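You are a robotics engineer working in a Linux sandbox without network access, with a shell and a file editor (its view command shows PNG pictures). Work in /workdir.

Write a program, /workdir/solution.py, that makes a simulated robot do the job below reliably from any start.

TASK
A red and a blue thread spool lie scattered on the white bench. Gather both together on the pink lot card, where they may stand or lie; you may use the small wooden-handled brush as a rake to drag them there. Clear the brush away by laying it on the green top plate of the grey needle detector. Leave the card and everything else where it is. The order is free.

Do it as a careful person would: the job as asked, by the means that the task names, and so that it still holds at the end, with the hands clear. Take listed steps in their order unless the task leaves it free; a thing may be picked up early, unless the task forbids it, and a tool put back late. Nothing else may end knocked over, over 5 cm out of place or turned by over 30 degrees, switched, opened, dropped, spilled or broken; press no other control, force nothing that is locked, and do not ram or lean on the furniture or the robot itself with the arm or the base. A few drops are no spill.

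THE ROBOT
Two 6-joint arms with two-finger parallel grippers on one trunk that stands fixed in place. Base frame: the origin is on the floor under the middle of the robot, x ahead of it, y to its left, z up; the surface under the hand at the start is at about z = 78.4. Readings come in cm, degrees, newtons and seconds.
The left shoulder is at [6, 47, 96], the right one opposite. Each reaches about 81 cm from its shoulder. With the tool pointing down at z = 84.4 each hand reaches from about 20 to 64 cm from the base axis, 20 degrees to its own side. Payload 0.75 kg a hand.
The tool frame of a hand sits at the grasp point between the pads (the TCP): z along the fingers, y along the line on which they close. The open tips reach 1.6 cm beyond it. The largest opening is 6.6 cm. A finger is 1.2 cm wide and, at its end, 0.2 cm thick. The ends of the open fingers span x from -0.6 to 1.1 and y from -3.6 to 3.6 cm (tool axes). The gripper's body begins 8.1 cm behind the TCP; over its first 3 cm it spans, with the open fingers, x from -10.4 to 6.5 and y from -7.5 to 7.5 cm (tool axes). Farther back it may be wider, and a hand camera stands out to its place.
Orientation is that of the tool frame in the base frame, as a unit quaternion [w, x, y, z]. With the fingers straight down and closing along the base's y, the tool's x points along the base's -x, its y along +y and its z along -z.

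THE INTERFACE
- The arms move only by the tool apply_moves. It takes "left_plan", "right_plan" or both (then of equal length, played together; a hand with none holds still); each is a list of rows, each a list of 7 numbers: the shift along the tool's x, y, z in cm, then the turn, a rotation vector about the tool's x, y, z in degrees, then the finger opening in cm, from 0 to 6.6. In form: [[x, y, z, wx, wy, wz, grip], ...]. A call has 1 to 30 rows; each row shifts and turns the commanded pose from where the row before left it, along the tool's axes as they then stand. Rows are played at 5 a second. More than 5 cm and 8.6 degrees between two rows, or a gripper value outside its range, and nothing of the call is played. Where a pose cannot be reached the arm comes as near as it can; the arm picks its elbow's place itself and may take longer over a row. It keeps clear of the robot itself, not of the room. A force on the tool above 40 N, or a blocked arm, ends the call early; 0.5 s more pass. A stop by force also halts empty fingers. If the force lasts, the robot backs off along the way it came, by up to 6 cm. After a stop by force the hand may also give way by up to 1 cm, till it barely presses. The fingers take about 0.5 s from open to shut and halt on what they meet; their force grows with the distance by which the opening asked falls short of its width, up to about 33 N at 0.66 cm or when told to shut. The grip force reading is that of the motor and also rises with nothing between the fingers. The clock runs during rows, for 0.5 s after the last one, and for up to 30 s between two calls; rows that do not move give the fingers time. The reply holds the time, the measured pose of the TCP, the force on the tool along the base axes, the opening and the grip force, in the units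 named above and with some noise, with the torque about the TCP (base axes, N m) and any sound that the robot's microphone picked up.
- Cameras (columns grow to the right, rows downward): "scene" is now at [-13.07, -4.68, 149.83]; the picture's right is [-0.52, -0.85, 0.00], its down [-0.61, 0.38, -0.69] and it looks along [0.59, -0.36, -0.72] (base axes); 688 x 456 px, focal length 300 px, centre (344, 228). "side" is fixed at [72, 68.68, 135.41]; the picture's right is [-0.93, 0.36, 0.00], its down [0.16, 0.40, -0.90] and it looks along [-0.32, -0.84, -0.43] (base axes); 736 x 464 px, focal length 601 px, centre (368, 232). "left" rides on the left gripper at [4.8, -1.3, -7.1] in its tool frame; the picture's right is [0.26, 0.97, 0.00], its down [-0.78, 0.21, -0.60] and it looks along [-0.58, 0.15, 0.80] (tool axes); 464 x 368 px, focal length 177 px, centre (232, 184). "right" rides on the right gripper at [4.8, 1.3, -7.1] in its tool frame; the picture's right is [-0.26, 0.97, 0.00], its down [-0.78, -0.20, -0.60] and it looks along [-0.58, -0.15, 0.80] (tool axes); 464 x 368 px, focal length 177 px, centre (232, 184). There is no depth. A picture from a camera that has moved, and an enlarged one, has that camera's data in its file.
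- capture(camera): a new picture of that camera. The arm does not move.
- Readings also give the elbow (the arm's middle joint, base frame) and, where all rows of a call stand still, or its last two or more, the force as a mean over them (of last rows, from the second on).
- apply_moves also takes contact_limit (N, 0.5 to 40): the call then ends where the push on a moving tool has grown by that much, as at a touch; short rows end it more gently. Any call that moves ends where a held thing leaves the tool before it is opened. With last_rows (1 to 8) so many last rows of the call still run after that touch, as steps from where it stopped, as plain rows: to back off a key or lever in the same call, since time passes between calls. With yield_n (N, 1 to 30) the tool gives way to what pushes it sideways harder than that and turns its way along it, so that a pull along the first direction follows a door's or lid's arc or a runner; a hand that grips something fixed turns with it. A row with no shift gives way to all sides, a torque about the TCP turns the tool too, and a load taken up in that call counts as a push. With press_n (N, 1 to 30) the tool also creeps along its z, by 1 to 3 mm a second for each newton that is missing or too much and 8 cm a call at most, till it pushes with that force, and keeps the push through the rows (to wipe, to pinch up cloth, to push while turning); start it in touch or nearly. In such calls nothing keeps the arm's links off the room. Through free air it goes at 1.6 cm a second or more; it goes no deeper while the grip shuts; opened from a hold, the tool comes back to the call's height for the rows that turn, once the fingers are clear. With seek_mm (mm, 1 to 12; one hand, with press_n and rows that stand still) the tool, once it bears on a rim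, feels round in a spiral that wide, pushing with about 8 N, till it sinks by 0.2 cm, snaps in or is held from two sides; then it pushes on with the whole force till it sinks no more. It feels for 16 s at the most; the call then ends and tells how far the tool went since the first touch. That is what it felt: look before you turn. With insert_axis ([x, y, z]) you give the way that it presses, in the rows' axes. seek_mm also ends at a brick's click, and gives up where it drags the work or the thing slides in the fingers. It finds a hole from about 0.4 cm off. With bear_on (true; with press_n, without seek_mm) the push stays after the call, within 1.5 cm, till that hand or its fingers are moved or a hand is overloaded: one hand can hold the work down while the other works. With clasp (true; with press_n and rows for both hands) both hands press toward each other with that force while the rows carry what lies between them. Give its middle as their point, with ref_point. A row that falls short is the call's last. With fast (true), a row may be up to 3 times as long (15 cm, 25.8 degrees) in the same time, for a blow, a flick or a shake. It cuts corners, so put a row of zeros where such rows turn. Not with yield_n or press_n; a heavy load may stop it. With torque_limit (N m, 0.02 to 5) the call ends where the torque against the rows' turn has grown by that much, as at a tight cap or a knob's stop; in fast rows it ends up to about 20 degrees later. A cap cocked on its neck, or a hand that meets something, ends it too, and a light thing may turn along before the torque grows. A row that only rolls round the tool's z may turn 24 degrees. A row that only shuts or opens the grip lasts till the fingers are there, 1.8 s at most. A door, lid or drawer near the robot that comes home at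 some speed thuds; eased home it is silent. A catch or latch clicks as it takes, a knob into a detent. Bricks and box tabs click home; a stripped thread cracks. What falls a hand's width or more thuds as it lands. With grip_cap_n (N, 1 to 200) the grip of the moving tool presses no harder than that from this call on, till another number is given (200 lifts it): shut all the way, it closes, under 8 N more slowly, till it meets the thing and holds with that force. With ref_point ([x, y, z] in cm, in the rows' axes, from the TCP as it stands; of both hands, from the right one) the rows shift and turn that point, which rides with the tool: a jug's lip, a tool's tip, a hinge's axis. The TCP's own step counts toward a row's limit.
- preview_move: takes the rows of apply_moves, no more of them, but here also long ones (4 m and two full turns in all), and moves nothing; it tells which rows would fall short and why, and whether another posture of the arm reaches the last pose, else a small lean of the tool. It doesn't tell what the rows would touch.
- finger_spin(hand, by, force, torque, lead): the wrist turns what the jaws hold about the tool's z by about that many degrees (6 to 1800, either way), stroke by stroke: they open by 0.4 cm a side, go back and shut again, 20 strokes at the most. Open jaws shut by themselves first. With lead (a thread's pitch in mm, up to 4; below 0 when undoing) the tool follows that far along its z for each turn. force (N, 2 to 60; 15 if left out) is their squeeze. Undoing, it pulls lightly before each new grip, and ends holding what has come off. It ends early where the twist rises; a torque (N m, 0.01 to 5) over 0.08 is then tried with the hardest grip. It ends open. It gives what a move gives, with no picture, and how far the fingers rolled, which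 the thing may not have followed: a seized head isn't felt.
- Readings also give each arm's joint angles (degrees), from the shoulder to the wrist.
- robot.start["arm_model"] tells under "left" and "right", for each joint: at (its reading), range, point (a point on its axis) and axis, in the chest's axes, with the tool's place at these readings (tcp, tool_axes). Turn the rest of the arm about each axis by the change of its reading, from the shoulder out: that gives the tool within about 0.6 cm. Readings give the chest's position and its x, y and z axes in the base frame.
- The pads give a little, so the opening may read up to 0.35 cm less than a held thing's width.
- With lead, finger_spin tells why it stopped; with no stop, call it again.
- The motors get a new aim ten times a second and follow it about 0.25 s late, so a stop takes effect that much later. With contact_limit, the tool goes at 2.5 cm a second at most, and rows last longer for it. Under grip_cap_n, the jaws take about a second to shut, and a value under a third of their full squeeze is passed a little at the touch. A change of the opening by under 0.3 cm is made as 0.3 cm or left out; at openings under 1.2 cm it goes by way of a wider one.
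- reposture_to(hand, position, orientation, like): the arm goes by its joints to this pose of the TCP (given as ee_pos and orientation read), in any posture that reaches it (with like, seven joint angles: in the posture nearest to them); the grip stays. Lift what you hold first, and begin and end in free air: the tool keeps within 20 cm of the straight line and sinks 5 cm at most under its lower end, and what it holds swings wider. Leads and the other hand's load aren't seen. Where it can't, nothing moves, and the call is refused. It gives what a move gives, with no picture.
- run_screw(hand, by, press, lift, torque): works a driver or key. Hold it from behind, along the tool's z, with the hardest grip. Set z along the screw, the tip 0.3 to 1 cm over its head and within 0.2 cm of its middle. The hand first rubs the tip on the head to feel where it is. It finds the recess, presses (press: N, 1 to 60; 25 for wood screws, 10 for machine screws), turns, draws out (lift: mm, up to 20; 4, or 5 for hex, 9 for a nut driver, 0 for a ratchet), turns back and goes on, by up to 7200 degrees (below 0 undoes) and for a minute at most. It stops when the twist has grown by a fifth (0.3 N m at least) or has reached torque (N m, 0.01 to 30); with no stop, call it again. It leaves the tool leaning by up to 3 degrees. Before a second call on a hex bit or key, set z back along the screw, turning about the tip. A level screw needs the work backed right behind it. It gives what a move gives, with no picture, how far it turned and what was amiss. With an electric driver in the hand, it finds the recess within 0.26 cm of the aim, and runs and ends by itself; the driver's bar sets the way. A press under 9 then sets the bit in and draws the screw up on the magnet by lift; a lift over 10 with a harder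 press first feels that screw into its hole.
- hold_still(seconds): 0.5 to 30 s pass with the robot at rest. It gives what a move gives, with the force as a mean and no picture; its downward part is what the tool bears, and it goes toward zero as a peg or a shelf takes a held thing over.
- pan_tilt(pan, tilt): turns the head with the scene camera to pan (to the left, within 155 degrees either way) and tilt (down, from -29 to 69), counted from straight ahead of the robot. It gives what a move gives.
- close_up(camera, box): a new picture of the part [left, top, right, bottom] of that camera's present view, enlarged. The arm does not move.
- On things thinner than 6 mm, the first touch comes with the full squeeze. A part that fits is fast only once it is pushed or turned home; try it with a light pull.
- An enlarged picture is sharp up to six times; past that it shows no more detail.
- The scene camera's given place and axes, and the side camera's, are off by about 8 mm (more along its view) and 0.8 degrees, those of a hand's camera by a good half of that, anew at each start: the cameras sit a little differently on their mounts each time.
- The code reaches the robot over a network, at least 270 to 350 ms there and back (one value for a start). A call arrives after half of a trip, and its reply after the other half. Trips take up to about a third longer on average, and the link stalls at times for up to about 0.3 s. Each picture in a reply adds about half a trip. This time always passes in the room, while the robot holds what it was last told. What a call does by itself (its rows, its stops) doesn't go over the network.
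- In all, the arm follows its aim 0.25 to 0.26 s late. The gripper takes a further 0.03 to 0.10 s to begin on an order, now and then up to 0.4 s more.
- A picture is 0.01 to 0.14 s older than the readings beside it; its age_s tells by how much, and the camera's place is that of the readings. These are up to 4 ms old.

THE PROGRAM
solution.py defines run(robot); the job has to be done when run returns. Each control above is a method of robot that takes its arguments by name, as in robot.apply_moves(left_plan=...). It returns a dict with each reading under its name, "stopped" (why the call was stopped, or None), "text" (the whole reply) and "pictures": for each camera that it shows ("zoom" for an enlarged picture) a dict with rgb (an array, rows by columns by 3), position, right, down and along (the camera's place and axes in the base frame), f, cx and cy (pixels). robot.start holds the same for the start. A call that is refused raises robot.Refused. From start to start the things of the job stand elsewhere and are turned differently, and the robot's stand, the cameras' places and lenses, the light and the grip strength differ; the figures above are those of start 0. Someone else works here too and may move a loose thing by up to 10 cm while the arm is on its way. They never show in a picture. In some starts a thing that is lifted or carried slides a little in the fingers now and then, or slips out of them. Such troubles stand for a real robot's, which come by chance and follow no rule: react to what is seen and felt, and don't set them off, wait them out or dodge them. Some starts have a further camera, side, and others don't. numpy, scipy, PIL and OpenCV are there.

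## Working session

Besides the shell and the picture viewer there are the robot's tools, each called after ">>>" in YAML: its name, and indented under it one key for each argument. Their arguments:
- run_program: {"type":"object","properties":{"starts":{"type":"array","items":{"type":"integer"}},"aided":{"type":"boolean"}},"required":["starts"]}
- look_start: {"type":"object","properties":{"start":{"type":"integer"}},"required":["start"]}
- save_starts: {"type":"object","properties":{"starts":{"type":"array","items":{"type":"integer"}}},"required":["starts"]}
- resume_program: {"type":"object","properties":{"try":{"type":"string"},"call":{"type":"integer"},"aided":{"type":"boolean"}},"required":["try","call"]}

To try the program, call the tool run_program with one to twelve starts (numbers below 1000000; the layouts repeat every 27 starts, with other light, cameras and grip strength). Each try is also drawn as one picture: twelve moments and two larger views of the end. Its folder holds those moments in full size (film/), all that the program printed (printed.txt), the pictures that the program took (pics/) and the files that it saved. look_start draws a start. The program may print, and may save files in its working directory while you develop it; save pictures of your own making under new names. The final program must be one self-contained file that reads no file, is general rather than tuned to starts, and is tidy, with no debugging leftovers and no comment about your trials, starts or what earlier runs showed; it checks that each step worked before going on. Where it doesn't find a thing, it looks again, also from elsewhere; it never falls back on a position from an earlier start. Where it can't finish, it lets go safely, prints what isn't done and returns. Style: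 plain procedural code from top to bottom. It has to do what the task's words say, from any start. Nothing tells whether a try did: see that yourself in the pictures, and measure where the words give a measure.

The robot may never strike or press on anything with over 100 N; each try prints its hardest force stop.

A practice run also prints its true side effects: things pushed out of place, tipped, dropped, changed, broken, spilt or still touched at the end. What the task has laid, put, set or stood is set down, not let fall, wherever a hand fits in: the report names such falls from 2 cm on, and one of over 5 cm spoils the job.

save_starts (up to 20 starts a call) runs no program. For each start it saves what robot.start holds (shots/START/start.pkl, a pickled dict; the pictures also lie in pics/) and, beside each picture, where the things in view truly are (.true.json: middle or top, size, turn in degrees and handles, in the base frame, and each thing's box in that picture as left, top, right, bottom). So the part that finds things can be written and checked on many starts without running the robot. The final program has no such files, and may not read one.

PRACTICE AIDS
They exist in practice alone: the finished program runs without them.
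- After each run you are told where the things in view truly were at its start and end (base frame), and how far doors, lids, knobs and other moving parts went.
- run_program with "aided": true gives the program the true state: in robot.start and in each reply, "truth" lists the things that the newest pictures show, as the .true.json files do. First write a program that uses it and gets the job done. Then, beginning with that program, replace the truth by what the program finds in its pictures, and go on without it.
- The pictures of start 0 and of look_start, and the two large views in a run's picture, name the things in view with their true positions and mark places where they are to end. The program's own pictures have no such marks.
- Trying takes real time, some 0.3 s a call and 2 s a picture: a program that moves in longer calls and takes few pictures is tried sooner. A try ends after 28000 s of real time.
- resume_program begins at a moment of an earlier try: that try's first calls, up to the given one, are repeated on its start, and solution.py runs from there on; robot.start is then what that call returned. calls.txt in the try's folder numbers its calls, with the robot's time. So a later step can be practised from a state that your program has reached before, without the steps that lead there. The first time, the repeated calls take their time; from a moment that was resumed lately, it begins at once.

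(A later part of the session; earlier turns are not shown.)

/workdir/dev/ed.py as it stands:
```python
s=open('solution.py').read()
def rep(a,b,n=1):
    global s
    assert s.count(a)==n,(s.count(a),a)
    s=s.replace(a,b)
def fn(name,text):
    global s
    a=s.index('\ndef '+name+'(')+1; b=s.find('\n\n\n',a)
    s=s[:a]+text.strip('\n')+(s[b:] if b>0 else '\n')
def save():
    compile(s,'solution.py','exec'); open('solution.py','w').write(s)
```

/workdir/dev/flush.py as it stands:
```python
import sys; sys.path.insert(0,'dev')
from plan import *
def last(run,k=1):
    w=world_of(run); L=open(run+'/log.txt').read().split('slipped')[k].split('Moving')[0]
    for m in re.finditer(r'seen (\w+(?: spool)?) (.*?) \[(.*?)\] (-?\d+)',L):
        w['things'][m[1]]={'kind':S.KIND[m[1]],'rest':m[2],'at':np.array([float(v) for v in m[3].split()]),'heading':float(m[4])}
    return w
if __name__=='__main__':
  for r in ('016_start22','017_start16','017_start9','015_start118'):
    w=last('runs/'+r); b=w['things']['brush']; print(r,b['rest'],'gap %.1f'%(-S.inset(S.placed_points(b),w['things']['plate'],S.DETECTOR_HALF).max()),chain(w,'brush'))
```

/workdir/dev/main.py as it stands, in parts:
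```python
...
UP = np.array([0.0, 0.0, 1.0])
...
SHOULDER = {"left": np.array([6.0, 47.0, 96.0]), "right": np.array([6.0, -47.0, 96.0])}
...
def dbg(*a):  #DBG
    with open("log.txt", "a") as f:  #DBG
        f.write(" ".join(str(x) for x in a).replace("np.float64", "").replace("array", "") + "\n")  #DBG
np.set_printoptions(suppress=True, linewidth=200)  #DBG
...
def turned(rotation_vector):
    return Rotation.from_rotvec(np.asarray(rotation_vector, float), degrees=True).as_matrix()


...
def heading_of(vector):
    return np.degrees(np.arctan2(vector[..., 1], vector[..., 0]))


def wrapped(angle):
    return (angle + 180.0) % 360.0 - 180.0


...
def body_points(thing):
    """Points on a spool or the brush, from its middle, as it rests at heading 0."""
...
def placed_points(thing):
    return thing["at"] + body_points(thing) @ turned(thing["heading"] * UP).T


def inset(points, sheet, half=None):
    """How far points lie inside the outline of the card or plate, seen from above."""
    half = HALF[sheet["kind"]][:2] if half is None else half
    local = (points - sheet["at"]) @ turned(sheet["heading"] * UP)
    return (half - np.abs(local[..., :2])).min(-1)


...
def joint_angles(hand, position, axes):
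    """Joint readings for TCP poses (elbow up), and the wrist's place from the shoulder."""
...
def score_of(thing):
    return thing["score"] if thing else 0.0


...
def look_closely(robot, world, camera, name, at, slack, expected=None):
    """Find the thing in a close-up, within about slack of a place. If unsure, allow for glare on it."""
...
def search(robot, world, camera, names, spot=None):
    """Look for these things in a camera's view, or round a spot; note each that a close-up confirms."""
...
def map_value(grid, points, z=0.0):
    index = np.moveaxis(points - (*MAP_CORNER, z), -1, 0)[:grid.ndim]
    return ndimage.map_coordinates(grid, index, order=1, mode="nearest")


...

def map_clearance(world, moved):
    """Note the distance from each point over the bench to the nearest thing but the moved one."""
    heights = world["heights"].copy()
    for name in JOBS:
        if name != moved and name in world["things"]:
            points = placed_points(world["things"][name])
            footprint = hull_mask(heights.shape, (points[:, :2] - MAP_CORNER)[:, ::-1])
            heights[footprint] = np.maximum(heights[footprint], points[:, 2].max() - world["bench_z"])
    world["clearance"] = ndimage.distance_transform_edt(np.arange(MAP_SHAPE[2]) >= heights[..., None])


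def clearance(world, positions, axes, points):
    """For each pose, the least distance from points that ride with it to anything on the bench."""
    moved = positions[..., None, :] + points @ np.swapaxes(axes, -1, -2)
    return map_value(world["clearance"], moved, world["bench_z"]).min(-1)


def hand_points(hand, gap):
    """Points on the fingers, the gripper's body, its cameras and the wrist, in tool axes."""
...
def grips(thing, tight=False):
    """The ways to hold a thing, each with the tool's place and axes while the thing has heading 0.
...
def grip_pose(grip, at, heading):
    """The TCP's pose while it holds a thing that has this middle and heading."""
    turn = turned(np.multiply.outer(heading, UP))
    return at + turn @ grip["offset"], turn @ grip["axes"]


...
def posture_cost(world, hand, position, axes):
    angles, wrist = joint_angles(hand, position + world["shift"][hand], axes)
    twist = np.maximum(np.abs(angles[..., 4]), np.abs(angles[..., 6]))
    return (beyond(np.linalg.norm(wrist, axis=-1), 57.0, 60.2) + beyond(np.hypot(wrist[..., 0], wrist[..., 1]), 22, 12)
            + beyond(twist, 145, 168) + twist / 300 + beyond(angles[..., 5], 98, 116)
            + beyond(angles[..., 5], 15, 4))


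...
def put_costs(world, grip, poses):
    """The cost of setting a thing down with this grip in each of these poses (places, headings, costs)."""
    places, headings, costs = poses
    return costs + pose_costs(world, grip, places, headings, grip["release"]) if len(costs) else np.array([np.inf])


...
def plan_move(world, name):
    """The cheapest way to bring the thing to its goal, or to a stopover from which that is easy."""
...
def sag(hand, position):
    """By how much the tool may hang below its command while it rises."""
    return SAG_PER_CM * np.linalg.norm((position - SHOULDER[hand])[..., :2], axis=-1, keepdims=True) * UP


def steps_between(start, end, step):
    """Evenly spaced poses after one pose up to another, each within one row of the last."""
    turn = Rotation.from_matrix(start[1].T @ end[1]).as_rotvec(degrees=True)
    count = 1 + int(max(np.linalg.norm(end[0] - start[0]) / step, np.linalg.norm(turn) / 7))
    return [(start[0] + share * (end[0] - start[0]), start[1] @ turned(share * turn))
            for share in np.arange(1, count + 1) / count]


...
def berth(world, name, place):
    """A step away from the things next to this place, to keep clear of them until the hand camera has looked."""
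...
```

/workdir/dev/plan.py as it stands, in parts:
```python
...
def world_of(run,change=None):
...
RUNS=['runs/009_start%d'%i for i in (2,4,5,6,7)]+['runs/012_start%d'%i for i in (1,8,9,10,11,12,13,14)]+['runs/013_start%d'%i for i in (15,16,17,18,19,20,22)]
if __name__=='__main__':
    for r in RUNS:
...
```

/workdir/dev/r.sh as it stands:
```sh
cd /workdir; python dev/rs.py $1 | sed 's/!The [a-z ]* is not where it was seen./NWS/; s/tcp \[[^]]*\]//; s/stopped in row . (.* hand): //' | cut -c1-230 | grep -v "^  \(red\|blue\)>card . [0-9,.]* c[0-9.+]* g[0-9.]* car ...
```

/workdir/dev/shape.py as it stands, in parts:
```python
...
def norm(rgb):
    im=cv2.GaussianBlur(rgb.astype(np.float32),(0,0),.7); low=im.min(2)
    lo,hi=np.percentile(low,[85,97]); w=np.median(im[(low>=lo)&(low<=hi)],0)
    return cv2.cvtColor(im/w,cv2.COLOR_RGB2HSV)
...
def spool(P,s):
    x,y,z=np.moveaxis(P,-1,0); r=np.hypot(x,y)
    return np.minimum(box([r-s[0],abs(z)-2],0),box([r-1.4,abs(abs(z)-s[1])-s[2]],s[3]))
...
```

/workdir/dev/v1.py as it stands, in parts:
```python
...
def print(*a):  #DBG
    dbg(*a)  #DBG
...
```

```bash
cd /workdir && python - <<'E'
import sys; sys.path.insert(0,'dev')
import ed
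ed.fn('carrying_path','''
def carrying_path(world, thing, grip, start, end, swerve, nod):
    """Places and axes from one pose to another that keep the held thing low but clear of all else, and a cost.

    Midway the hand turns aside by swerve and down by nod, which may keep the wrist from going straight."""
    hand = grip["hand"]
    share = np.linspace(0, 1, 4 + int(np.linalg.norm(end[0] - start[0]) / 2.5))
    line, midway = start[0] + np.outer(share, end[0] - start[0]), np.sin(np.pi * share)
    outward = heading_of(line - SHOULDER[hand]) - grip["turn"]
    twists = wrapped(heading_of(np.array([start[1], end[1]]) @ grip["axes"][0]) - outward[[0, -1]])
    axes = grip_pose(grip, line, outward + np.interp(share, (0, 1), twists) + swerve * midway)[1]
    axes = axes @ turned(np.outer(midway, (0, nod, 0)))
    held = (body_points(thing) - grip["offset"]) @ grip["axes"]
    points = np.vstack([hand_points(hand, grip["width"]), held])
    lowest = (axes[:, 2] @ points.T).min(1, keepdims=True)
    levels = min(start[0][2], end[0][2]) + np.maximum(lowest[0] - lowest, 0) + np.arange(22.0)
    trials = line[:, None] * (1, 1, 0) + levels[..., None] * UP
    room = clearance(world, trials - world["shift"][hand], axes[:, None], points)
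    heights = levels[:, 0] + (room >= np.minimum(room.max(1, keepdims=True), 2.8)).argmax(1)
    heights[[0, -1]] = start[0][2], end[0][2]
    apart = np.linalg.norm((line[:, None] - line)[..., :2], axis=-1)
    line[1:-1, 2] = (heights - 1.2 * apart).max(1)[1:-1]
    line += sag(hand, line)
    postures = np.minimum(posture_cost(world, hand, line - world["shift"][hand], axes), 20)
    rolling = np.abs(np.diff(joint_angles(hand, line, axes)[0][:, 4]))
    return line, axes, postures.sum() + np.maximum(rolling - 30, 0).sum() / 15 + abs(swerve) / 10 + nod / 5
''')
ed.rep('''        path = [(point + sag(hand, point), axes) for point, axes in carrying_path(world, thing, grip, start, end)]
''','''        paths = [carrying_path(world, thing, grip, start, end, *detour) for detour in DETOURS]
        dbg("    detour", DETOURS[np.argmin([p[2] for p in paths])], "%.1f -> %.1f" % (paths[0][2], min(p[2] for p in paths)))  #DBG
        path = list(zip(*min(paths, key=lambda entry: entry[2])[:2]))
''')
ed.rep('''STOPOVER_COST = 3.0
''','''STOPOVER_COST = 3.0
DETOURS = tuple(product((0, -25, 25), (0, 10, 20, 30)))
''')
ed.fn('place_on_card','''
def place_on_card(robot, world, hand, place, shift):
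    """Where a planned place on the card is by the hand camera. The card's shift is noted for the next spool."""
    card = world["things"]["card"]
    expected = dict(card, at=card["at"] + shift)
    seen = look_closely(robot, world, hand, "card", expected["at"], 3.0, expected)
    dbg("    sheet", seen and ((seen["at"] - expected["at"]).round(1), round(wrapped(seen["heading"] - card["heading"])), round(seen["score"], 2)))  #DBG
    if score_of(seen) > 0.72 and np.linalg.norm(seen["at"] - expected["at"]) < 3.5:
        turn = wrapped(2 * (seen["heading"] - card["heading"])) / 2
        if abs(turn) < 15:
            world["goal_shift"][hand, "card"] = seen["at"] - card["at"]
            return seen["at"] + turned(turn * UP) @ (place - card["at"])
    return place + shift
''')
ed.rep('''    at = place + world["shift"][hand]
''','''    shift = world["goal_shift"].get((hand, plan["onto"]), world["shift"][hand])
    at = place + shift
''')
ed.rep('place_on_card(robot, world, hand, place)\n','place_on_card(robot, world, hand, place, shift)\n')
ed.rep('world["last_seen"][name] = at - world["shift"][hand]','world["last_seen"][name] = at - shift')
ed.rep('''"mount": {}, "mount_error": {},''','''"mount": {}, "mount_error": {}, "goal_shift": {},''')
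ed.save()
E
cp solution.py dev/main.py; awk 'length>120 && !/#DBG/{print FNR": "length}' solution.py
cat > dev/paths.py <<'E'
import sys; sys.path.insert(0,'dev')
from plan import *
from multiprocessing import Pool
def one(a):
    run,seed=a; rng=np.random.default_rng(seed); w=world_of(run); out=[]
    for name in S.JOBS:
        if name not in w['things'] or 'card' not in w['things']: continue
        t=w['things'][name]; S.map_clearance(w,name)
        for _ in range(30 if seed else 0):
            c=dict(t,at=t['at']+np.append(rng.uniform(-9,9,2),0),heading=t['heading']+rng.uniform(-40,40))
            p=S.placed_points(c)
            if S.map_value(w['clearance'],p,w['bench_z']).min()>1.5 and S.map_value(w['inland'],p).min()>1 and S.inset(p,w['things']['card']).max()<0: w['things'][name]=c; break
        for k in range(3):
            p=S.plan_move(w,name); t=w['things'][name]
            if not p: out.append((run,seed,name,None)); break
            g=p['grip']; i=S.put_costs(w,g,p['poses']).argmin(); at,h=p['poses'][0][i],p['poses'][1][i]
            st=S.grip_pose(g,t['at']+1.8*S.UP,t['heading']+g['skew']); en=S.grip_pose(g,at+S.berth(w,name,at)+1.8*S.UP,h)
            P=[S.carrying_path(w,t,g,st,en,*d) for d in S.DETOURS]; b=int(np.argmin([x[2] for x in P]))
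            def q(x):
                poses=list(zip(*x[:2])); fine=[poses[0]]
                for a_,b_ in zip(poses,poses[1:]): fine+=S.steps_between(a_,b_,0.7)
                J=S.joint_angles(g['hand'],np.array([f[0] for f in fine]),np.array([f[1] for f in fine]))[0]
                return round(J[:,5].min()),round(np.abs(J[:,[4,6]]).max()),round(J[:,3].max()),round(x[0][:,2].max()-st[0][2]),round(x[2],1)
            out.append((run,seed,name,g['style'],p['onto'],q(P[0]),S.DETOURS[b],q(P[b])))
            w['things'][name]=dict(t,at=at,heading=h)
            if p['onto']!='bench': break
    return out
if __name__=='__main__':
    runs=RUNS+sorted(glob.glob('runs/025_*'))
    with Pool(os.cpu_count()) as pool: R=sum(pool.map(one,[(r,s) for r in runs for s in range(int(sys.argv[1]))],1),[])
    print(len(R),'none',sum(r[3] is None for r in R)); R=[r for r in R if r[3]]
    bad=lambda q:q[0]<7 or q[1]>168
    print('old bad',sum(bad(r[5]) for r in R),'new bad',sum(bad(r[7]) for r in R),'detours',sum(r[6]!=(0,0) for r in R))
    for r in R:
        if r[6]!=(0,0) or bad(r[7]): print(r[0][9:],*r[1:],'BAD'*int(bad(r[7])))
E
nproc; (time OMP_NUM_THREADS=1 python dev/paths.py 5 2>/dev/null | sed 's/np.float64//g' | head -70) 2>&1
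```

```text
2
486 none 0
old bad 6 new bad 0 detours 17
start2 0 brush ('right', 45, 0, 180, 2.6) plate (8, 127, 127, 13, (10.9)) (0, 20) (11, 127, 127, 14, (6.3)) 
start2 3 brush ('right', 45, 0, 180, 2.6) plate (9, 128, 126, 13, (10.2)) (0, 20) (11, 128, 126, 14, (7.2)) 
start6 3 blue spool ('right', 40, 0, 0, 0) card (6, 132, 143, 8, (12.1)) (0, 10) (20, 132, 143, 8, (5.4)) 
start8 1 brush ('right', 40, 0, 180, 2.6) plate (11, 112, 130, 13, (11.0)) (0, 10) (11, 112, 130, 13, (9.2)) 
start9 4 blue spool ('left', 40, 0, 0, 0) card (3, 136, 139, 8, (37.0)) (0, 10) (12, 136, 137, 8, (7.4)) 
start13 0 brush ('left', 45, 0, 180, 2.6) plate (8, 131, 135, 13, (11.5)) (0, 10) (13, 131, 135, 13, (6.3)) 
start13 3 brush ('left', 45, 0, 180, 2.6) plate (9, 126, 129, 13, (9.6)) (0, 10) (14, 126, 129, 13, (6.0)) 
start15 1 brush ('right', 40, 0, 180, 2.6) plate (4, 125, 138, 13, (19.3)) (0, 20) (12, 125, 138, 14, (7.2)) 
start16 4 blue spool ('left', 40, 0, 0, 0) card (2, 130, 137, 14, (33.0)) (0, 10) (14, 130, 131, 8, (5.3)) 
start20 4 blue spool ('right', 50, 0, 0, 0) card (13, 125, 105, 22, (5.1)) (0, 10) (28, 125, 99, 22, (5.1)) 
start150 1 brush ('right', 45, 0, 180, 2.6) plate (11, 134, 136, 13, (6.7)) (0, 10) (14, 134, 136, 13, (6.3)) 
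start175 0 blue spool ('left', 40, 0, 0, 0) card (1, 143, 136, 19, (42.1)) (25, 0) (16, 109, 132, 19, (7.5)) 
start178 4 blue spool ('left', 50, 0, 0, 0) card (10, 133, 131, 20, (8.1)) (0, 10) (21, 133, 126, 20, (6.5)) 
start202 0 brush ('left', 45, 0, 180, 2.6) plate (10, 126, 130, 13, (7.8)) (0, 10) (16, 126, 130, 13, (6.0)) 
start202 0 blue spool ('left', 40, 0, 0, 0) card (1, 135, 133, 17, (58.4)) (0, 10) (12, 105, 128, 18, (5.9)) 
start202 1 brush ('left', 40, 0, 180, 2.6) plate (10, 131, 144, 13, (7.6)) (0, 10) (13, 131, 144, 13, (6.1)) 
start202 2 brush ('left', 40, 0, 180, 2.6) plate (9, 111, 130, 13, (14.2)) (0, 10) (10, 111, 130, 13, (7.6)) 

real	1m41.002s
user	3m15.676s
sys	0m3.363s
```

```bash
cd /workdir && (OMP_NUM_THREADS=1 python dev/paths.py 20 2>/dev/null | sed 's/np.float64//g' | grep "BAD\|bad\|none"); python - <<'E' 2>/dev/null
import sys; sys.path.insert(0,'/workdir/dev')
from flush import *
w=last('runs/025_start180'); t=w['things']['brush']; S.map_clearance(w,'brush'); sh=w['shift']['left']=np.array([-1.5,-1,0.03])
g=[g for g in S.grips(t) if g['style']==('left',50,0,180,2.6)][0]
st=S.grip_pose(g,t['at']+sh+1.8*S.UP,t['heading']); en=S.grip_pose(g,np.array([79.3,37.4,88.1])+sh+1.8*S.UP,150.)
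for d in S.DETOURS:
    l,a,c=S.carrying_path(w,t,g,st,en,*d); J=S.joint_angles('left',l,a)[0]; print(d,round(c,1),J[:,5].min().round())
E
```

```text
1959 none 1
old bad 54 new bad 0 detours 91
(0, 0) 40.1 3.0
(0, 10) 9.9 8.0
(0, 20) 7.4 15.0
(0, 30) 8.8 18.0
(-25, 0) 72.6 16.0
(-25, 10) 41.2 4.0
(-25, 20) 21.1 4.0
(-25, 30) 14.8 9.0
(25, 0) 8.9 18.0
(25, 10) 9.7 29.0
(25, 20) 10.8 27.0
(25, 30) 12.1 25.0
```

>>> run_program:
  starts: [145,175,180,202,164,229,177,204]

```text
start 145: the program ran to its end; ended at 172 s after 127 calls; force stops 0; side effects: none; picture: runs/026_start145/film.png
truly, at the start (base frame, cm): thread spool middle [37.9, 72.2, 80.2], turned -167.0 degrees; lot card top [32.4, 33.7, 78.1], turned -104.0 degrees; thread spool middle [35.7, 60.5, 80.2], turned 155.0 degrees; suede brush middle [45.8, 16.7, 79.5], turned 80.0 degrees; detector plate top [81.0, 33.2, 86.2], turned -84.0 degrees; lot card middle [32.4, 33.7, 78.1], turned -101.0 degrees; zero key middle [57.9, 48.6, 83.2], slid to -0.0 (shut 0.0, open 0.5); count key middle [57.6, 50.6, 83.2], slid to -0.0 (shut 0.0, open 0.5); eraser middle [61.3, 12.5, 78.7], turned -14.0 degrees; tally counter middle [57.7, 49.8, 80.5], turned -84.0 degrees; detector test card middle [59.8, 40.0, 78.3], turned -78.0 degrees
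truly, at the end (base frame, cm): thread spool middle [31.8, 31.5, 80.3], turned 45.0 degrees; lot card top [32.4, 33.7, 78.1], turned -104.0 degrees; thread spool middle [33.2, 35.8, 80.3], turned 113.0 degrees; suede brush middle [78.9, 44.2, 87.7], turned 179.0 degrees; detector plate top [81.0, 33.2, 86.2], turned -84.0 degrees; lot card middle [32.4, 33.7, 78.1], turned -101.0 degrees; zero key middle [57.9, 48.6, 83.2], slid to -0.0 (shut 0.0, open 0.5); count key middle [57.6, 50.6, 83.2], slid to -0.0 (shut 0.0, open 0.5)
truly, parts that move: zero key slides from 0 (shut) to 5 (open) mm: -0 at the start, -0 to -0 on the way, -0 at the end; count key slides from 0 (shut) to 5 (open) mm: -0 at the start, -0 to -0 on the way, -0 at the end; detector power key slides from 0 (shut) to 2 (open) mm: -0 at the start, -0 to -0 on the way, -0 at the end

start 175: the program ran to its end; ended at 293 s after 207 calls; force stops 0; side effects: none; picture: runs/026_start175/film.png
truly, at the start (base frame, cm): thread spool middle [46.6, 56.8, 80.4], turned -78.0 degrees; lot card top [43.4, 33.7, 78.3], turned -16.0 degrees; thread spool middle [23.6, 52.7, 80.4], turned -46.0 degrees; suede brush middle [31.9, 11.8, 79.7], turned 156.0 degrees; detector plate top [77.9, 25.2, 86.4], turned -83.0 degrees; count key middle [54.5, 42.4, 83.4], slid to -0.0 (shut 0.0, open 0.5); tally counter middle [54.6, 41.6, 80.7], turned -83.0 degrees; lot card middle [43.4, 33.7, 78.3], turned -13.0 degrees; eraser middle [58.3, 4.3, 78.8], turned -13.0 degrees; single boot upper from beside the counter middle [58.9, 57.8, 84.9]; detector test card middle [56.7, 31.8, 78.5], turned -77.0 degrees; detector power key middle [67.0, 7.8, 83.2], slid to -0.0 (shut 0.0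, open 0.2)
truly, at the end (base frame, cm): thread spool middle [40.6, 34.9, 80.5], turned -99.0 degrees; lot card top [43.4, 33.7, 78.3], turned -16.0 degrees; thread spool middle [44.0, 33.4, 80.5], turned 146.0 degrees; suede brush middle [77.5, 34.6, 88.0], turned 150.0 degrees; detector plate top [77.9, 25.2, 86.4], turned -83.0 degrees; count key middle [54.5, 42.4, 83.4], slid to -0.0 (shut 0.0, open 0.5); lot card middle [43.4, 33.7, 78.3], turned -13.0 degrees; tally counter middle [54.6, 41.6, 80.7], turned -83.0 degrees
truly, parts that move: count key slides from 0 (shut) to 5 (open) mm: -0 at the start, -0 to -0 on the way, -0 at the end; detector power key slides from 0 (shut) to 2 (open) mm: -0 at the start, -0 to -0 on the way, -0 at the end; zero key slides from 0 (shut) to 5 (open) mm: -0 at the start, -0 to -0 on the way, -0 at the end

start 180: the program ran to its end; ended at 184 s after 131 calls; force stops 0; side effects: none; picture: runs/026_start180/film.png
truly, at the start (base frame, cm): thread spool middle [46.0, 60.5, 81.0], turned 44.0 degrees; lot card top [35.2, 25.0, 78.9], turned -96.0 degrees; thread spool middle [24.5, 59.0, 81.0], turned -179.0 degrees; suede brush middle [35.4, 14.5, 80.2], turned -172.0 degrees; detector plate top [78.9, 25.5, 87.0], turned -82.0 degrees; count key middle [56.9, 47.2, 83.9], slid to -0.0 (shut 0.0, open 0.5); lot card middle [35.2, 25.0, 78.8], turned -93.0 degrees; tally counter middle [57.0, 46.4, 81.2], turned -83.0 degrees; tied bundle of ten uppers middle [52.8, -87.6, 101.1], turned 7.0 degrees; detector test card middle [59.2, 36.6, 79.1], turned -77.0 degrees; single boot upper from beside the counter middle [61.3, 62.6, 85.5]
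truly, at the end (base frame, cm): thread spool middle [35.3, 27.6, 81.0], turned 5.0 degrees; lot card top [35.1, 25.0, 78.9], turned -96.0 degrees; thread spool middle [34.9, 22.5, 81.0], turned 10.0 degrees; suede brush middle [77.6, 38.7, 88.4], turned 160.0 degrees; detector plate top [78.9, 25.5, 87.0], turned -82.0 degrees; lot card middle [35.1, 25.0, 78.8], turned -93.0 degrees; count key middle [56.9, 47.2, 83.9], slid to -0.0 (shut 0.0, open 0.5)
truly, parts that move: count key slides from 0 (shut) to 5 (open) mm: -0 at the start, -0 to -0 on the way, -0 at the end; zero key slides from 0 (shut) to 5 (open) mm: -0 at the start, -0 to -0 on the way, -0 at the end; detector power key slides from 0 (shut) to 2 (open) mm: -0 at the start, -0 to -0 on the way, -0 at the end

start 202: the program ran to its end; ended at 229 s after 166 calls; force stops 0; side effects: none; picture: runs/026_start202/film.png
truly, at the start (base frame, cm): thread spool middle [46.6, 56.8, 80.8], turned -78.0 degrees; lot card top [43.4, 33.7, 78.7], turned -16.0 degrees; thread spool middle [23.6, 52.7, 80.8], turned -46.0 degrees; suede brush middle [31.9, 11.8, 80.1], turned 156.0 degrees; detector plate top [77.9, 25.2, 86.8], turned -83.0 degrees; count key middle [54.5, 42.4, 83.8], slid to -0.0 (shut 0.0, open 0.5); zero key middle [54.7, 40.5, 83.8], slid to -0.0 (shut 0.0, open 0.5); lot card middle [43.4, 33.7, 78.7], turned -13.0 degrees; tally counter middle [54.6, 41.6, 81.1], turned -83.0 degrees; single boot upper from beside the counter middle [58.9, 57.8, 85.3]; detector test card middle [56.7, 31.8, 78.9], turned -77.0 degrees; tied bundle of ten uppers middle [49.4, -92.3, 100.9], turned 6.0 degrees; single boot upper from before the crate middle [56.2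, 77.4, 85.3]
truly, at the end (base frame, cm): thread spool middle [40.0, 33.8, 80.9], turned -71.0 degrees; lot card top [43.4, 33.7, 78.7], turned -16.0 degrees; thread spool middle [45.0, 32.9, 80.9], turned 157.0 degrees; suede brush middle [78.2, 37.6, 88.3], turned 169.0 degrees; detector plate top [77.9, 25.2, 86.8], turned -83.0 degrees; count key middle [54.5, 42.4, 83.8], slid to -0.0 (shut 0.0, open 0.5); zero key middle [54.7, 40.5, 83.8], slid to -0.0 (shut 0.0, open 0.5); lot card middle [43.4, 33.7, 78.7], turned -13.0 degrees; tally counter middle [54.6, 41.6, 81.1], turned -83.0 degrees
truly, parts that move: count key slides from 0 (shut) to 5 (open) mm: -0 at the start, -0 to -0 on the way, -0 at the end; zero key slides from 0 (shut) to 5 (open) mm: -0 at the start, -0 to -0 on the way, -0 at the end; detector power key slides from 0 (shut) to 2 (open) mm: -0 at the start, -0 to -0 on the way, -0 at the end

start 164: the program ran to its end; ended at 204 s after 146 calls; force stops 0; side effects: none; picture: runs/026_start164/film.png
truly, at the start (base frame, cm): thread spool middle [61.5, 26.0, 80.1], turned -83.0 degrees; lot card top [50.7, 4.6, 78.0], turned -52.0 degrees; thread spool middle [57.0, 14.6, 80.1], turned -34.0 degrees; suede brush middle [35.6, -9.3, 79.3], turned -142.0 degrees; detector plate top [77.1, -21.5, 86.1], turned -129.0 degrees; eraser middle [48.5, -22.4, 78.5], turned -59.0 degrees; detector power key middle [57.1, -26.1, 82.9], slid to -0.0 (shut 0.0, open 0.2); lot card middle [50.7, 4.6, 78.0], turned -49.0 degrees; detector test card middle [66.8, -1.8, 78.2], turned -123.0 degrees
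truly, at the end (base frame, cm): thread spool middle [52.3, 3.2, 80.1], turned -113.0 degrees; lot card top [50.7, 4.6, 78.0], turned -52.0 degrees; thread spool middle [49.3, 6.3, 80.1], turned -44.0 degrees; suede brush middle [71.5, -27.2, 87.5], turned -163.0 degrees; detector plate top [77.1, -21.5, 86.1], turned -129.0 degrees
truly, parts that move: detector power key slides from 0 (shut) to 2 (open) mm: -0 at the start, -0 to -0 on the way, -0 at the end; count key slides from 0 (shut) to 5 (open) mm: -0 at the start, -0 to -0 on the way, -0 at the end; zero key slides from 0 (shut) to 5 (open) mm: -0 at the start, -0 to -0 on the way, -0 at the end

start 229: the program ran to its end; ended at 199 s after 147 calls; force stops 0; side effects: none; picture: runs/026_start229/film.png
truly, at the start (base frame, cm): thread spool middle [45.5, 66.8, 79.9], turned -78.0 degrees; lot card top [42.3, 43.7, 77.9], turned -16.0 degrees; thread spool middle [22.5, 62.6, 79.9], turned -46.0 degrees; suede brush middle [30.8, 21.7, 79.2], turned 156.0 degrees; detector plate top [76.8, 35.1, 85.9], turned -83.0 degrees; lot card middle [42.3, 43.7, 77.8], turned -13.0 degrees; count key middle [53.3, 52.4, 82.9], slid to -0.0 (shut 0.0, open 0.5); tally counter middle [53.4, 51.6, 80.2], turned -83.0 degrees; eraser middle [57.2, 14.3, 78.4], turned -13.0 degrees; detector test card middle [55.6, 41.8, 78.0], turned -77.0 degrees; single boot upper from beside the counter middle [57.8, 67.8, 84.4]; detector power key middle [65.9, 17.8, 82.7], slid to -0.0 (shut 0.0, open 0.2)
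truly, at the end (base frame, cm): thread spool middle [39.6, 44.5, 80.0], turned -99.0 degrees; lot card top [42.3, 43.7, 77.9], turned -16.0 degrees; thread spool middle [44.1, 42.9, 80.0], turned -56.0 degrees; suede brush middle [78.1, 47.8, 87.4], turned 180.0 degrees; detector plate top [76.8, 35.1, 85.9], turned -83.0 degrees; lot card middle [42.3, 43.7, 77.8], turned -13.0 degrees; zero key middle [53.6, 50.4, 82.9], slid to -0.0 (shut 0.0, open 0.5); count key middle [53.3, 52.4, 82.9], slid to -0.0 (shut 0.0, open 0.5); tied bundle of ten uppers middle [48.3, -82.4, 100.1], turned 6.0 degrees
truly, parts that move: count key slides from 0 (shut) to 5 (open) mm: -0 at the start, -0 to -0 on the way, -0 at the end; detector power key slides from 0 (shut) to 2 (open) mm: -0 at the start, -0 to -0 on the way, -0 at the end; zero key slides from 0 (shut) to 5 (open) mm: -0 at the start, -0 to -0 on the way, -0 at the end

start 177: the program ran to its end; ended at 185 s after 139 calls; force stops 0; side effects: none; picture: runs/026_start177/film.png
truly, at the start (base frame, cm): thread spool middle [53.3, 16.7, 79.3], turned 156.0 degrees; lot card top [46.3, -4.3, 77.2], turned 174.0 degrees; thread spool middle [36.2, -2.8, 79.3], turned -35.0 degrees; suede brush middle [36.4, -26.5, 78.5], turned -124.0 degrees; detector plate top [79.3, -27.1, 85.3], turned -95.0 degrees; lot card middle [46.3, -4.3, 77.2], turned 177.0 degrees; count key middle [59.9, -5.3, 82.3], slid to -0.0 (shut 0.0, open 0.5); tally counter middle [59.9, -6.1, 79.5], turned -95.0 degrees; single boot upper from beside the counter middle [67.5, 8.8, 83.8]; detector test card middle [59.9, -16.2, 77.4], turned -89.0 degrees
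truly, at the end (base frame, cm): thread spool middle [48.2, -4.8, 79.3], turned 164.0 degrees; lot card top [46.3, -4.4, 77.2], turned 174.0 degrees; thread spool middle [43.6, -4.3, 79.3], turned -26.0 degrees; suede brush middle [79.0, -40.5, 86.7], turned -166.0 degrees; detector plate top [79.3, -27.1, 85.3], turned -95.0 degrees
truly, parts that move: count key slides from 0 (shut) to 5 (open) mm: -0 at the start, -0 to -0 on the way, -0 at the end; zero key slides from 0 (shut) to 5 (open) mm: -0 at the start, -0 to -0 on the way, -0 at the end; detector power key slides from 0 (shut) to 2 (open) mm: -0 at the start, -0 to -0 on the way, -0 at the end

start 204: the program ran to its end; ended at 201 s after 155 calls; force stops 0; side effects: none; picture: runs/026_start204/film.png
truly, at the start (base frame, cm): thread spool middle [53.3, 16.7, 80.0], turned 156.0 degrees; lot card top [46.3, -4.3, 77.9], turned 174.0 degrees; thread spool middle [36.2, -2.8, 80.0], turned -35.0 degrees; suede brush middle [36.4, -26.5, 79.3], turned -124.0 degrees; detector plate top [79.3, -27.0, 86.0], turned -95.0 degrees; lot card middle [46.3, -4.3, 77.9], turned 177.0 degrees; count key middle [59.9, -5.3, 83.0], slid to -0.0 (shut 0.0, open 0.5); zero key middle [59.8, -7.3, 83.0], slid to -0.0 (shut 0.0, open 0.5); detector test card middle [59.9, -16.2, 78.1], turned -89.0 degrees; tally counter middle [59.9, -6.1, 80.3], turned -95.0 degrees; eraser middle [55.9, -43.4, 78.4], turned -25.0 degrees; single boot upper from beside the counter middle [67.5, 8.8, 84.5]; detector power key middle [65.1, -41.8, 82.8], slid to -0.0 (shut 0.0, open 0.2)
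truly, at the end (base frame, cm): thread spool middle [47.8, -4.5, 80.1], turned 165.0 degrees; lot card top [46.3, -4.3, 77.9], turned 174.0 degrees; thread spool middle [43.6, -3.8, 80.1], turned -26.0 degrees; suede brush middle [78.4, -40.3, 87.5], turned -166.0 degrees; detector plate top [79.3, -27.0, 86.0], turned -95.0 degrees
truly, parts that move: count key slides from 0 (shut) to 5 (open) mm: -0 at the start, -0 to -0 on the way, -0 at the end; zero key slides from 0 (shut) to 5 (open) mm: -0 at the start, -0 to -0 on the way, -0 at the end; detector power key slides from 0 (shut) to 2 (open) mm: -0 at the start, -0 to -0 on the way, -0 at the end
```

```bash
cd /workdir && bash dev/r.sh 026; grep "detour" runs/026_*/log.txt | grep -v "(0, 0)"; grep -c swung runs/026_*/log.txt | grep -v ":0"
```

```text
026_start145 
  brush>plate l 45,0,180,2.6 c0.4+3.7 g3.08 car2.8 z0.38 F6.9 
  red>card l 10,0,0,0 c0.0+0.0 g1.93 car1.5 sheet[-0.4,-1.1,0.5],2,0.97 z-0.46 F13.4 
  blue>card l 20,0,0,0 c0.0+0.6 g1.93 car1.5 sheet[-0.5,-0.3,-0.4],2,0.8 z0.26 F12.2 DONE
026_start164 
  brush>plate r 40,0,180,2.6 c0.5+1.9 g3.09 !stop: the held thing left the tool; the car-3.2 SLIP 
  brush>plate r 35,0,180,2.6 c4.2+2.2 g3.18 car2.8 z0.94 F14.0 
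  blue>card l 30,0,0,0 c0.0+0.2 g2.07 car2.7 sheetNone z-0.05 F6.0 DONE
026_start175 
  brush>bench l 20,0,180,2.6 c0.3+6.9 !look None  NWS 
  brush>plate l 45,0,180,2.6 c2.4+3.0 g3.07 !stop: the held thing left the tool; the  car-5.4 SLIP ?brush on its right 0.9 
  brush>plate l 45,0,180,2.6 c0.4+4.6 !The left arm could not move: it found no way there; nothing moved 
  brush>plate l 50,0,180,2.6 c0.5+3.6 g2.69 car2.9 z0.29 F8.3 
  red>card l 10,0,0,0 c0.7+0.0 NWS 
  red>card l 0,0,0,0 c0.7+0.0 !look None  NWS 
  red>card l 20,0,0,0 c1.3+0.0 g1.94 car2.1 sheet[0.6,0.9,-0.1],2,0.88 z-0.33 F9.3 
  blue>card l 40,0,0,0 c1.5+3.6 g2.14 car1.1 sheet[2.5,0.,0.],4,0.99 z0.69 F15.1 DONE
026_start177 
  brush>plate r 40,0,180,2.6 c1.5+4.3 !The brush needs another grip. 
  brush>plate r 45,0,180,2.6 c1.4+5.4 g3.07 car3.1 z-0.02 F6.3 
  blue>card l 30,0,0,0 c0.0+2.7 g2.11 car3. z-0.34 F9.2 ?blue spool upright 0.7 DONE
026_start180 
  brush>plate l 45,0,180,2.6 c0.4+4.6 g3.08 car2.9 z0.26 F7.4 
026_start202 
  brush>plate l 45,0,180,2.6 c1.1+3.8 NWS 
  brush>plate l 45,0,180,2.6 c0.4+4.5 g3.07 car2.7 z-0.01 F9.8 
  red>card l 20,0,0,0 c0.5+0.0 NWS 
026_start204 
  brush>plate r 40,0,180,2.6 c1.5+4.0 !The brush needs another grip. 
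  brush>plate r 45,0,180,2.6 c1.3+5.1 !look None  NWS 
  brush>plate r 45,0,180,2.6 c1.5+5.2 g3.09 car2.9 z0.48 F6.2 
  blue>card l 30,0,0,0 c0.1+1.8 g2.13 car3. z-0.14 F8.2 ?blue spool upright 0.7 DONE
026_start229 
  brush>bench l 20,0,180,2.6 c0.2+7.8 !look None  NWS 
  brush>plate l 40,0,180,2.6 c1.0+3.8 g3.06 car2.8 z-0.71 F8.0 
runs/026_start164/log.txt:    detour (0, 10) 14.5 -> 6.9
runs/026_start202/log.txt:    detour (0, 20) 55.0 -> 6.1
runs/026_start164/log.txt:5
runs/026_start175/log.txt:4
runs/026_start202/log.txt:8
```

```bash
cd /workdir && for s in 164 175 202; do grep -B2 -A1 "swung\|could not" runs/026_start$s/log.txt | cut -c1-120; echo; done; python - <<'E'
import glob,re,numpy as np
R=[]
for d in sorted(glob.glob('runs/01[4-9]_*')+glob.glob('runs/02[345]_*')):
    try: L=open(d+'/log.txt').read().split('\n')
    except: continue
    mem={}
    for l in L:
        if l.startswith('Moving'): h=l.split()[-2]
        if l.startswith('    gap'): sh=np.array(re.search(r'shift \[(.*?)\]',l)[1].split(),float)
        if l.startswith('    sheet') and 'None' not in l:
            v=np.array(re.sub(r'[\[\](),]',' ',l[9:]).split(),float)
            if v[4]<0.85: continue
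            t=sh+v[:3]
            if h in mem: R.append([np.linalg.norm((t-(w*mem[h]+(1-w)*sh))[:2]) for w in (0,.5,.7,1)])
            mem[h]=t
R=np.array(R); print(len(R)); print(np.percentile(R,[50,90,100],axis=0).round(2))
E
```

```text
    detour (0, 10) 14.5 -> 6.9
    path z [ 2.  2.  2.  2.  2.  2.  2.  5.  6.  8. 10. 10. 10. 10. 10. 10. 10. 10. 10.]
    swung [  56.   20.    0.  124. -110.    9.  121.]
    swung [ 56.  16.   0. 124. -83.   8.  93.]
    swung [ 53.  17.   0. 121. -59.   9.  68.]
    swung [ 50.  17.   0. 118. -39.  10.  48.]
    swung [ 47.  19.   0. 116. -27.  13.  34.]
    stop: stopped in row 5 (right hand): the held thing left the tool; the commanded pose is now the measured one [-1.6,

Moving the brush onto the plate with the left hand.
    style 45 0 180 2.6 o6.6 skew 0 cost 0.4+4.6 t 68.5
The left arm could not move: it found no way there; nothing moved
  seen plate upright [76.7 26.4 86.2] 96 score 1.00 z 86.1
--
    detour (0, 0) 2.7 -> 2.7
    path z [ 2.  9. 10. 10. 10. 10. 10. 10. 10. 10. 10. 10. 10. 10.]
    swung [ 20.  23.  -0.  97. -34.  13.  40.]
    swung [ 17.  25.  -0.  93. -17.  13.  20.]
    swung [15. 27. -0. 89. -0. 14.  0.]
    swung [ 13.  30.  -0.  84.  13.  17. -15.]
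    carried [-0.4 -0.1  2.9] 2.69 [  3.  50.   0.  47.  31.  41. -43.]

    detour (0, 20) 55.0 -> 6.1
    path z [2. 5. 5. 5. 2. 2. 2. 2. 2. 2. 2. 2. 2. 1.]
    swung [-21.   9.   0. 126.  59.  21. -82.]
    swung [-19.   6.   0. 125.  44.  22. -65.]
    swung [-15.   5.   0. 125.  28.  24. -46.]
    swung [-11.   4.   0. 125.  17.  27. -31.]
    swung [ 16.   1.  -0. 137. -23.  17.  35.]
    swung [ 21.   1.  -0. 140. -45.  15.  62.]
    swung [ 27.   1.  -0. 143. -74.  16.  96.]
    swung [ 33.   2.  -0. 145. -95.  21. 122.]
    carried [0.1 0.  2.1] 2.11 [ 33.   2.   0. 145. -94.  20. 122.]

41
[[0.71 0.41 0.41 0.42]
 [1.22 0.81 0.79 0.81]
 [1.96 1.12 0.94 1.05]]
```

```bash
cd /workdir && python - <<'E'
import sys; sys.path.insert(0,'dev')
import ed
ed.rep('''    shift = world["goal_shift"].get((hand, plan["onto"]), world["shift"][hand])
''','''    shift = (world["shift"][hand] + world["goal_shift"].get((hand, plan["onto"]), world["shift"][hand])) / 2
''')
ed.save()
E
cp solution.py dev/main.py; grep -A4 "held thing left" runs/026_start164/log.txt | cut -c1-250
```

```text
    stop: stopped in row 5 (right hand): the held thing left the tool; the commanded pose is now the measured one [-1.6, -0.1, -0.4] [ 47.03 -16.29  86.85] [ 38.  22.   0. 103.  -8.  26.  13.]
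    carried [-23.    9.5  -3.2] 0.0 [ 38.  22.   0. 103.  -8.  26.  13.]
The brush slipped from the fingers.
  seen plate upright [ 76.6 -19.4  85.8] 52 score 1.00 z 85.4
  seen brush upright [ 47.2 -14.6  79.1] -170 score 0.99 z 79.0
```

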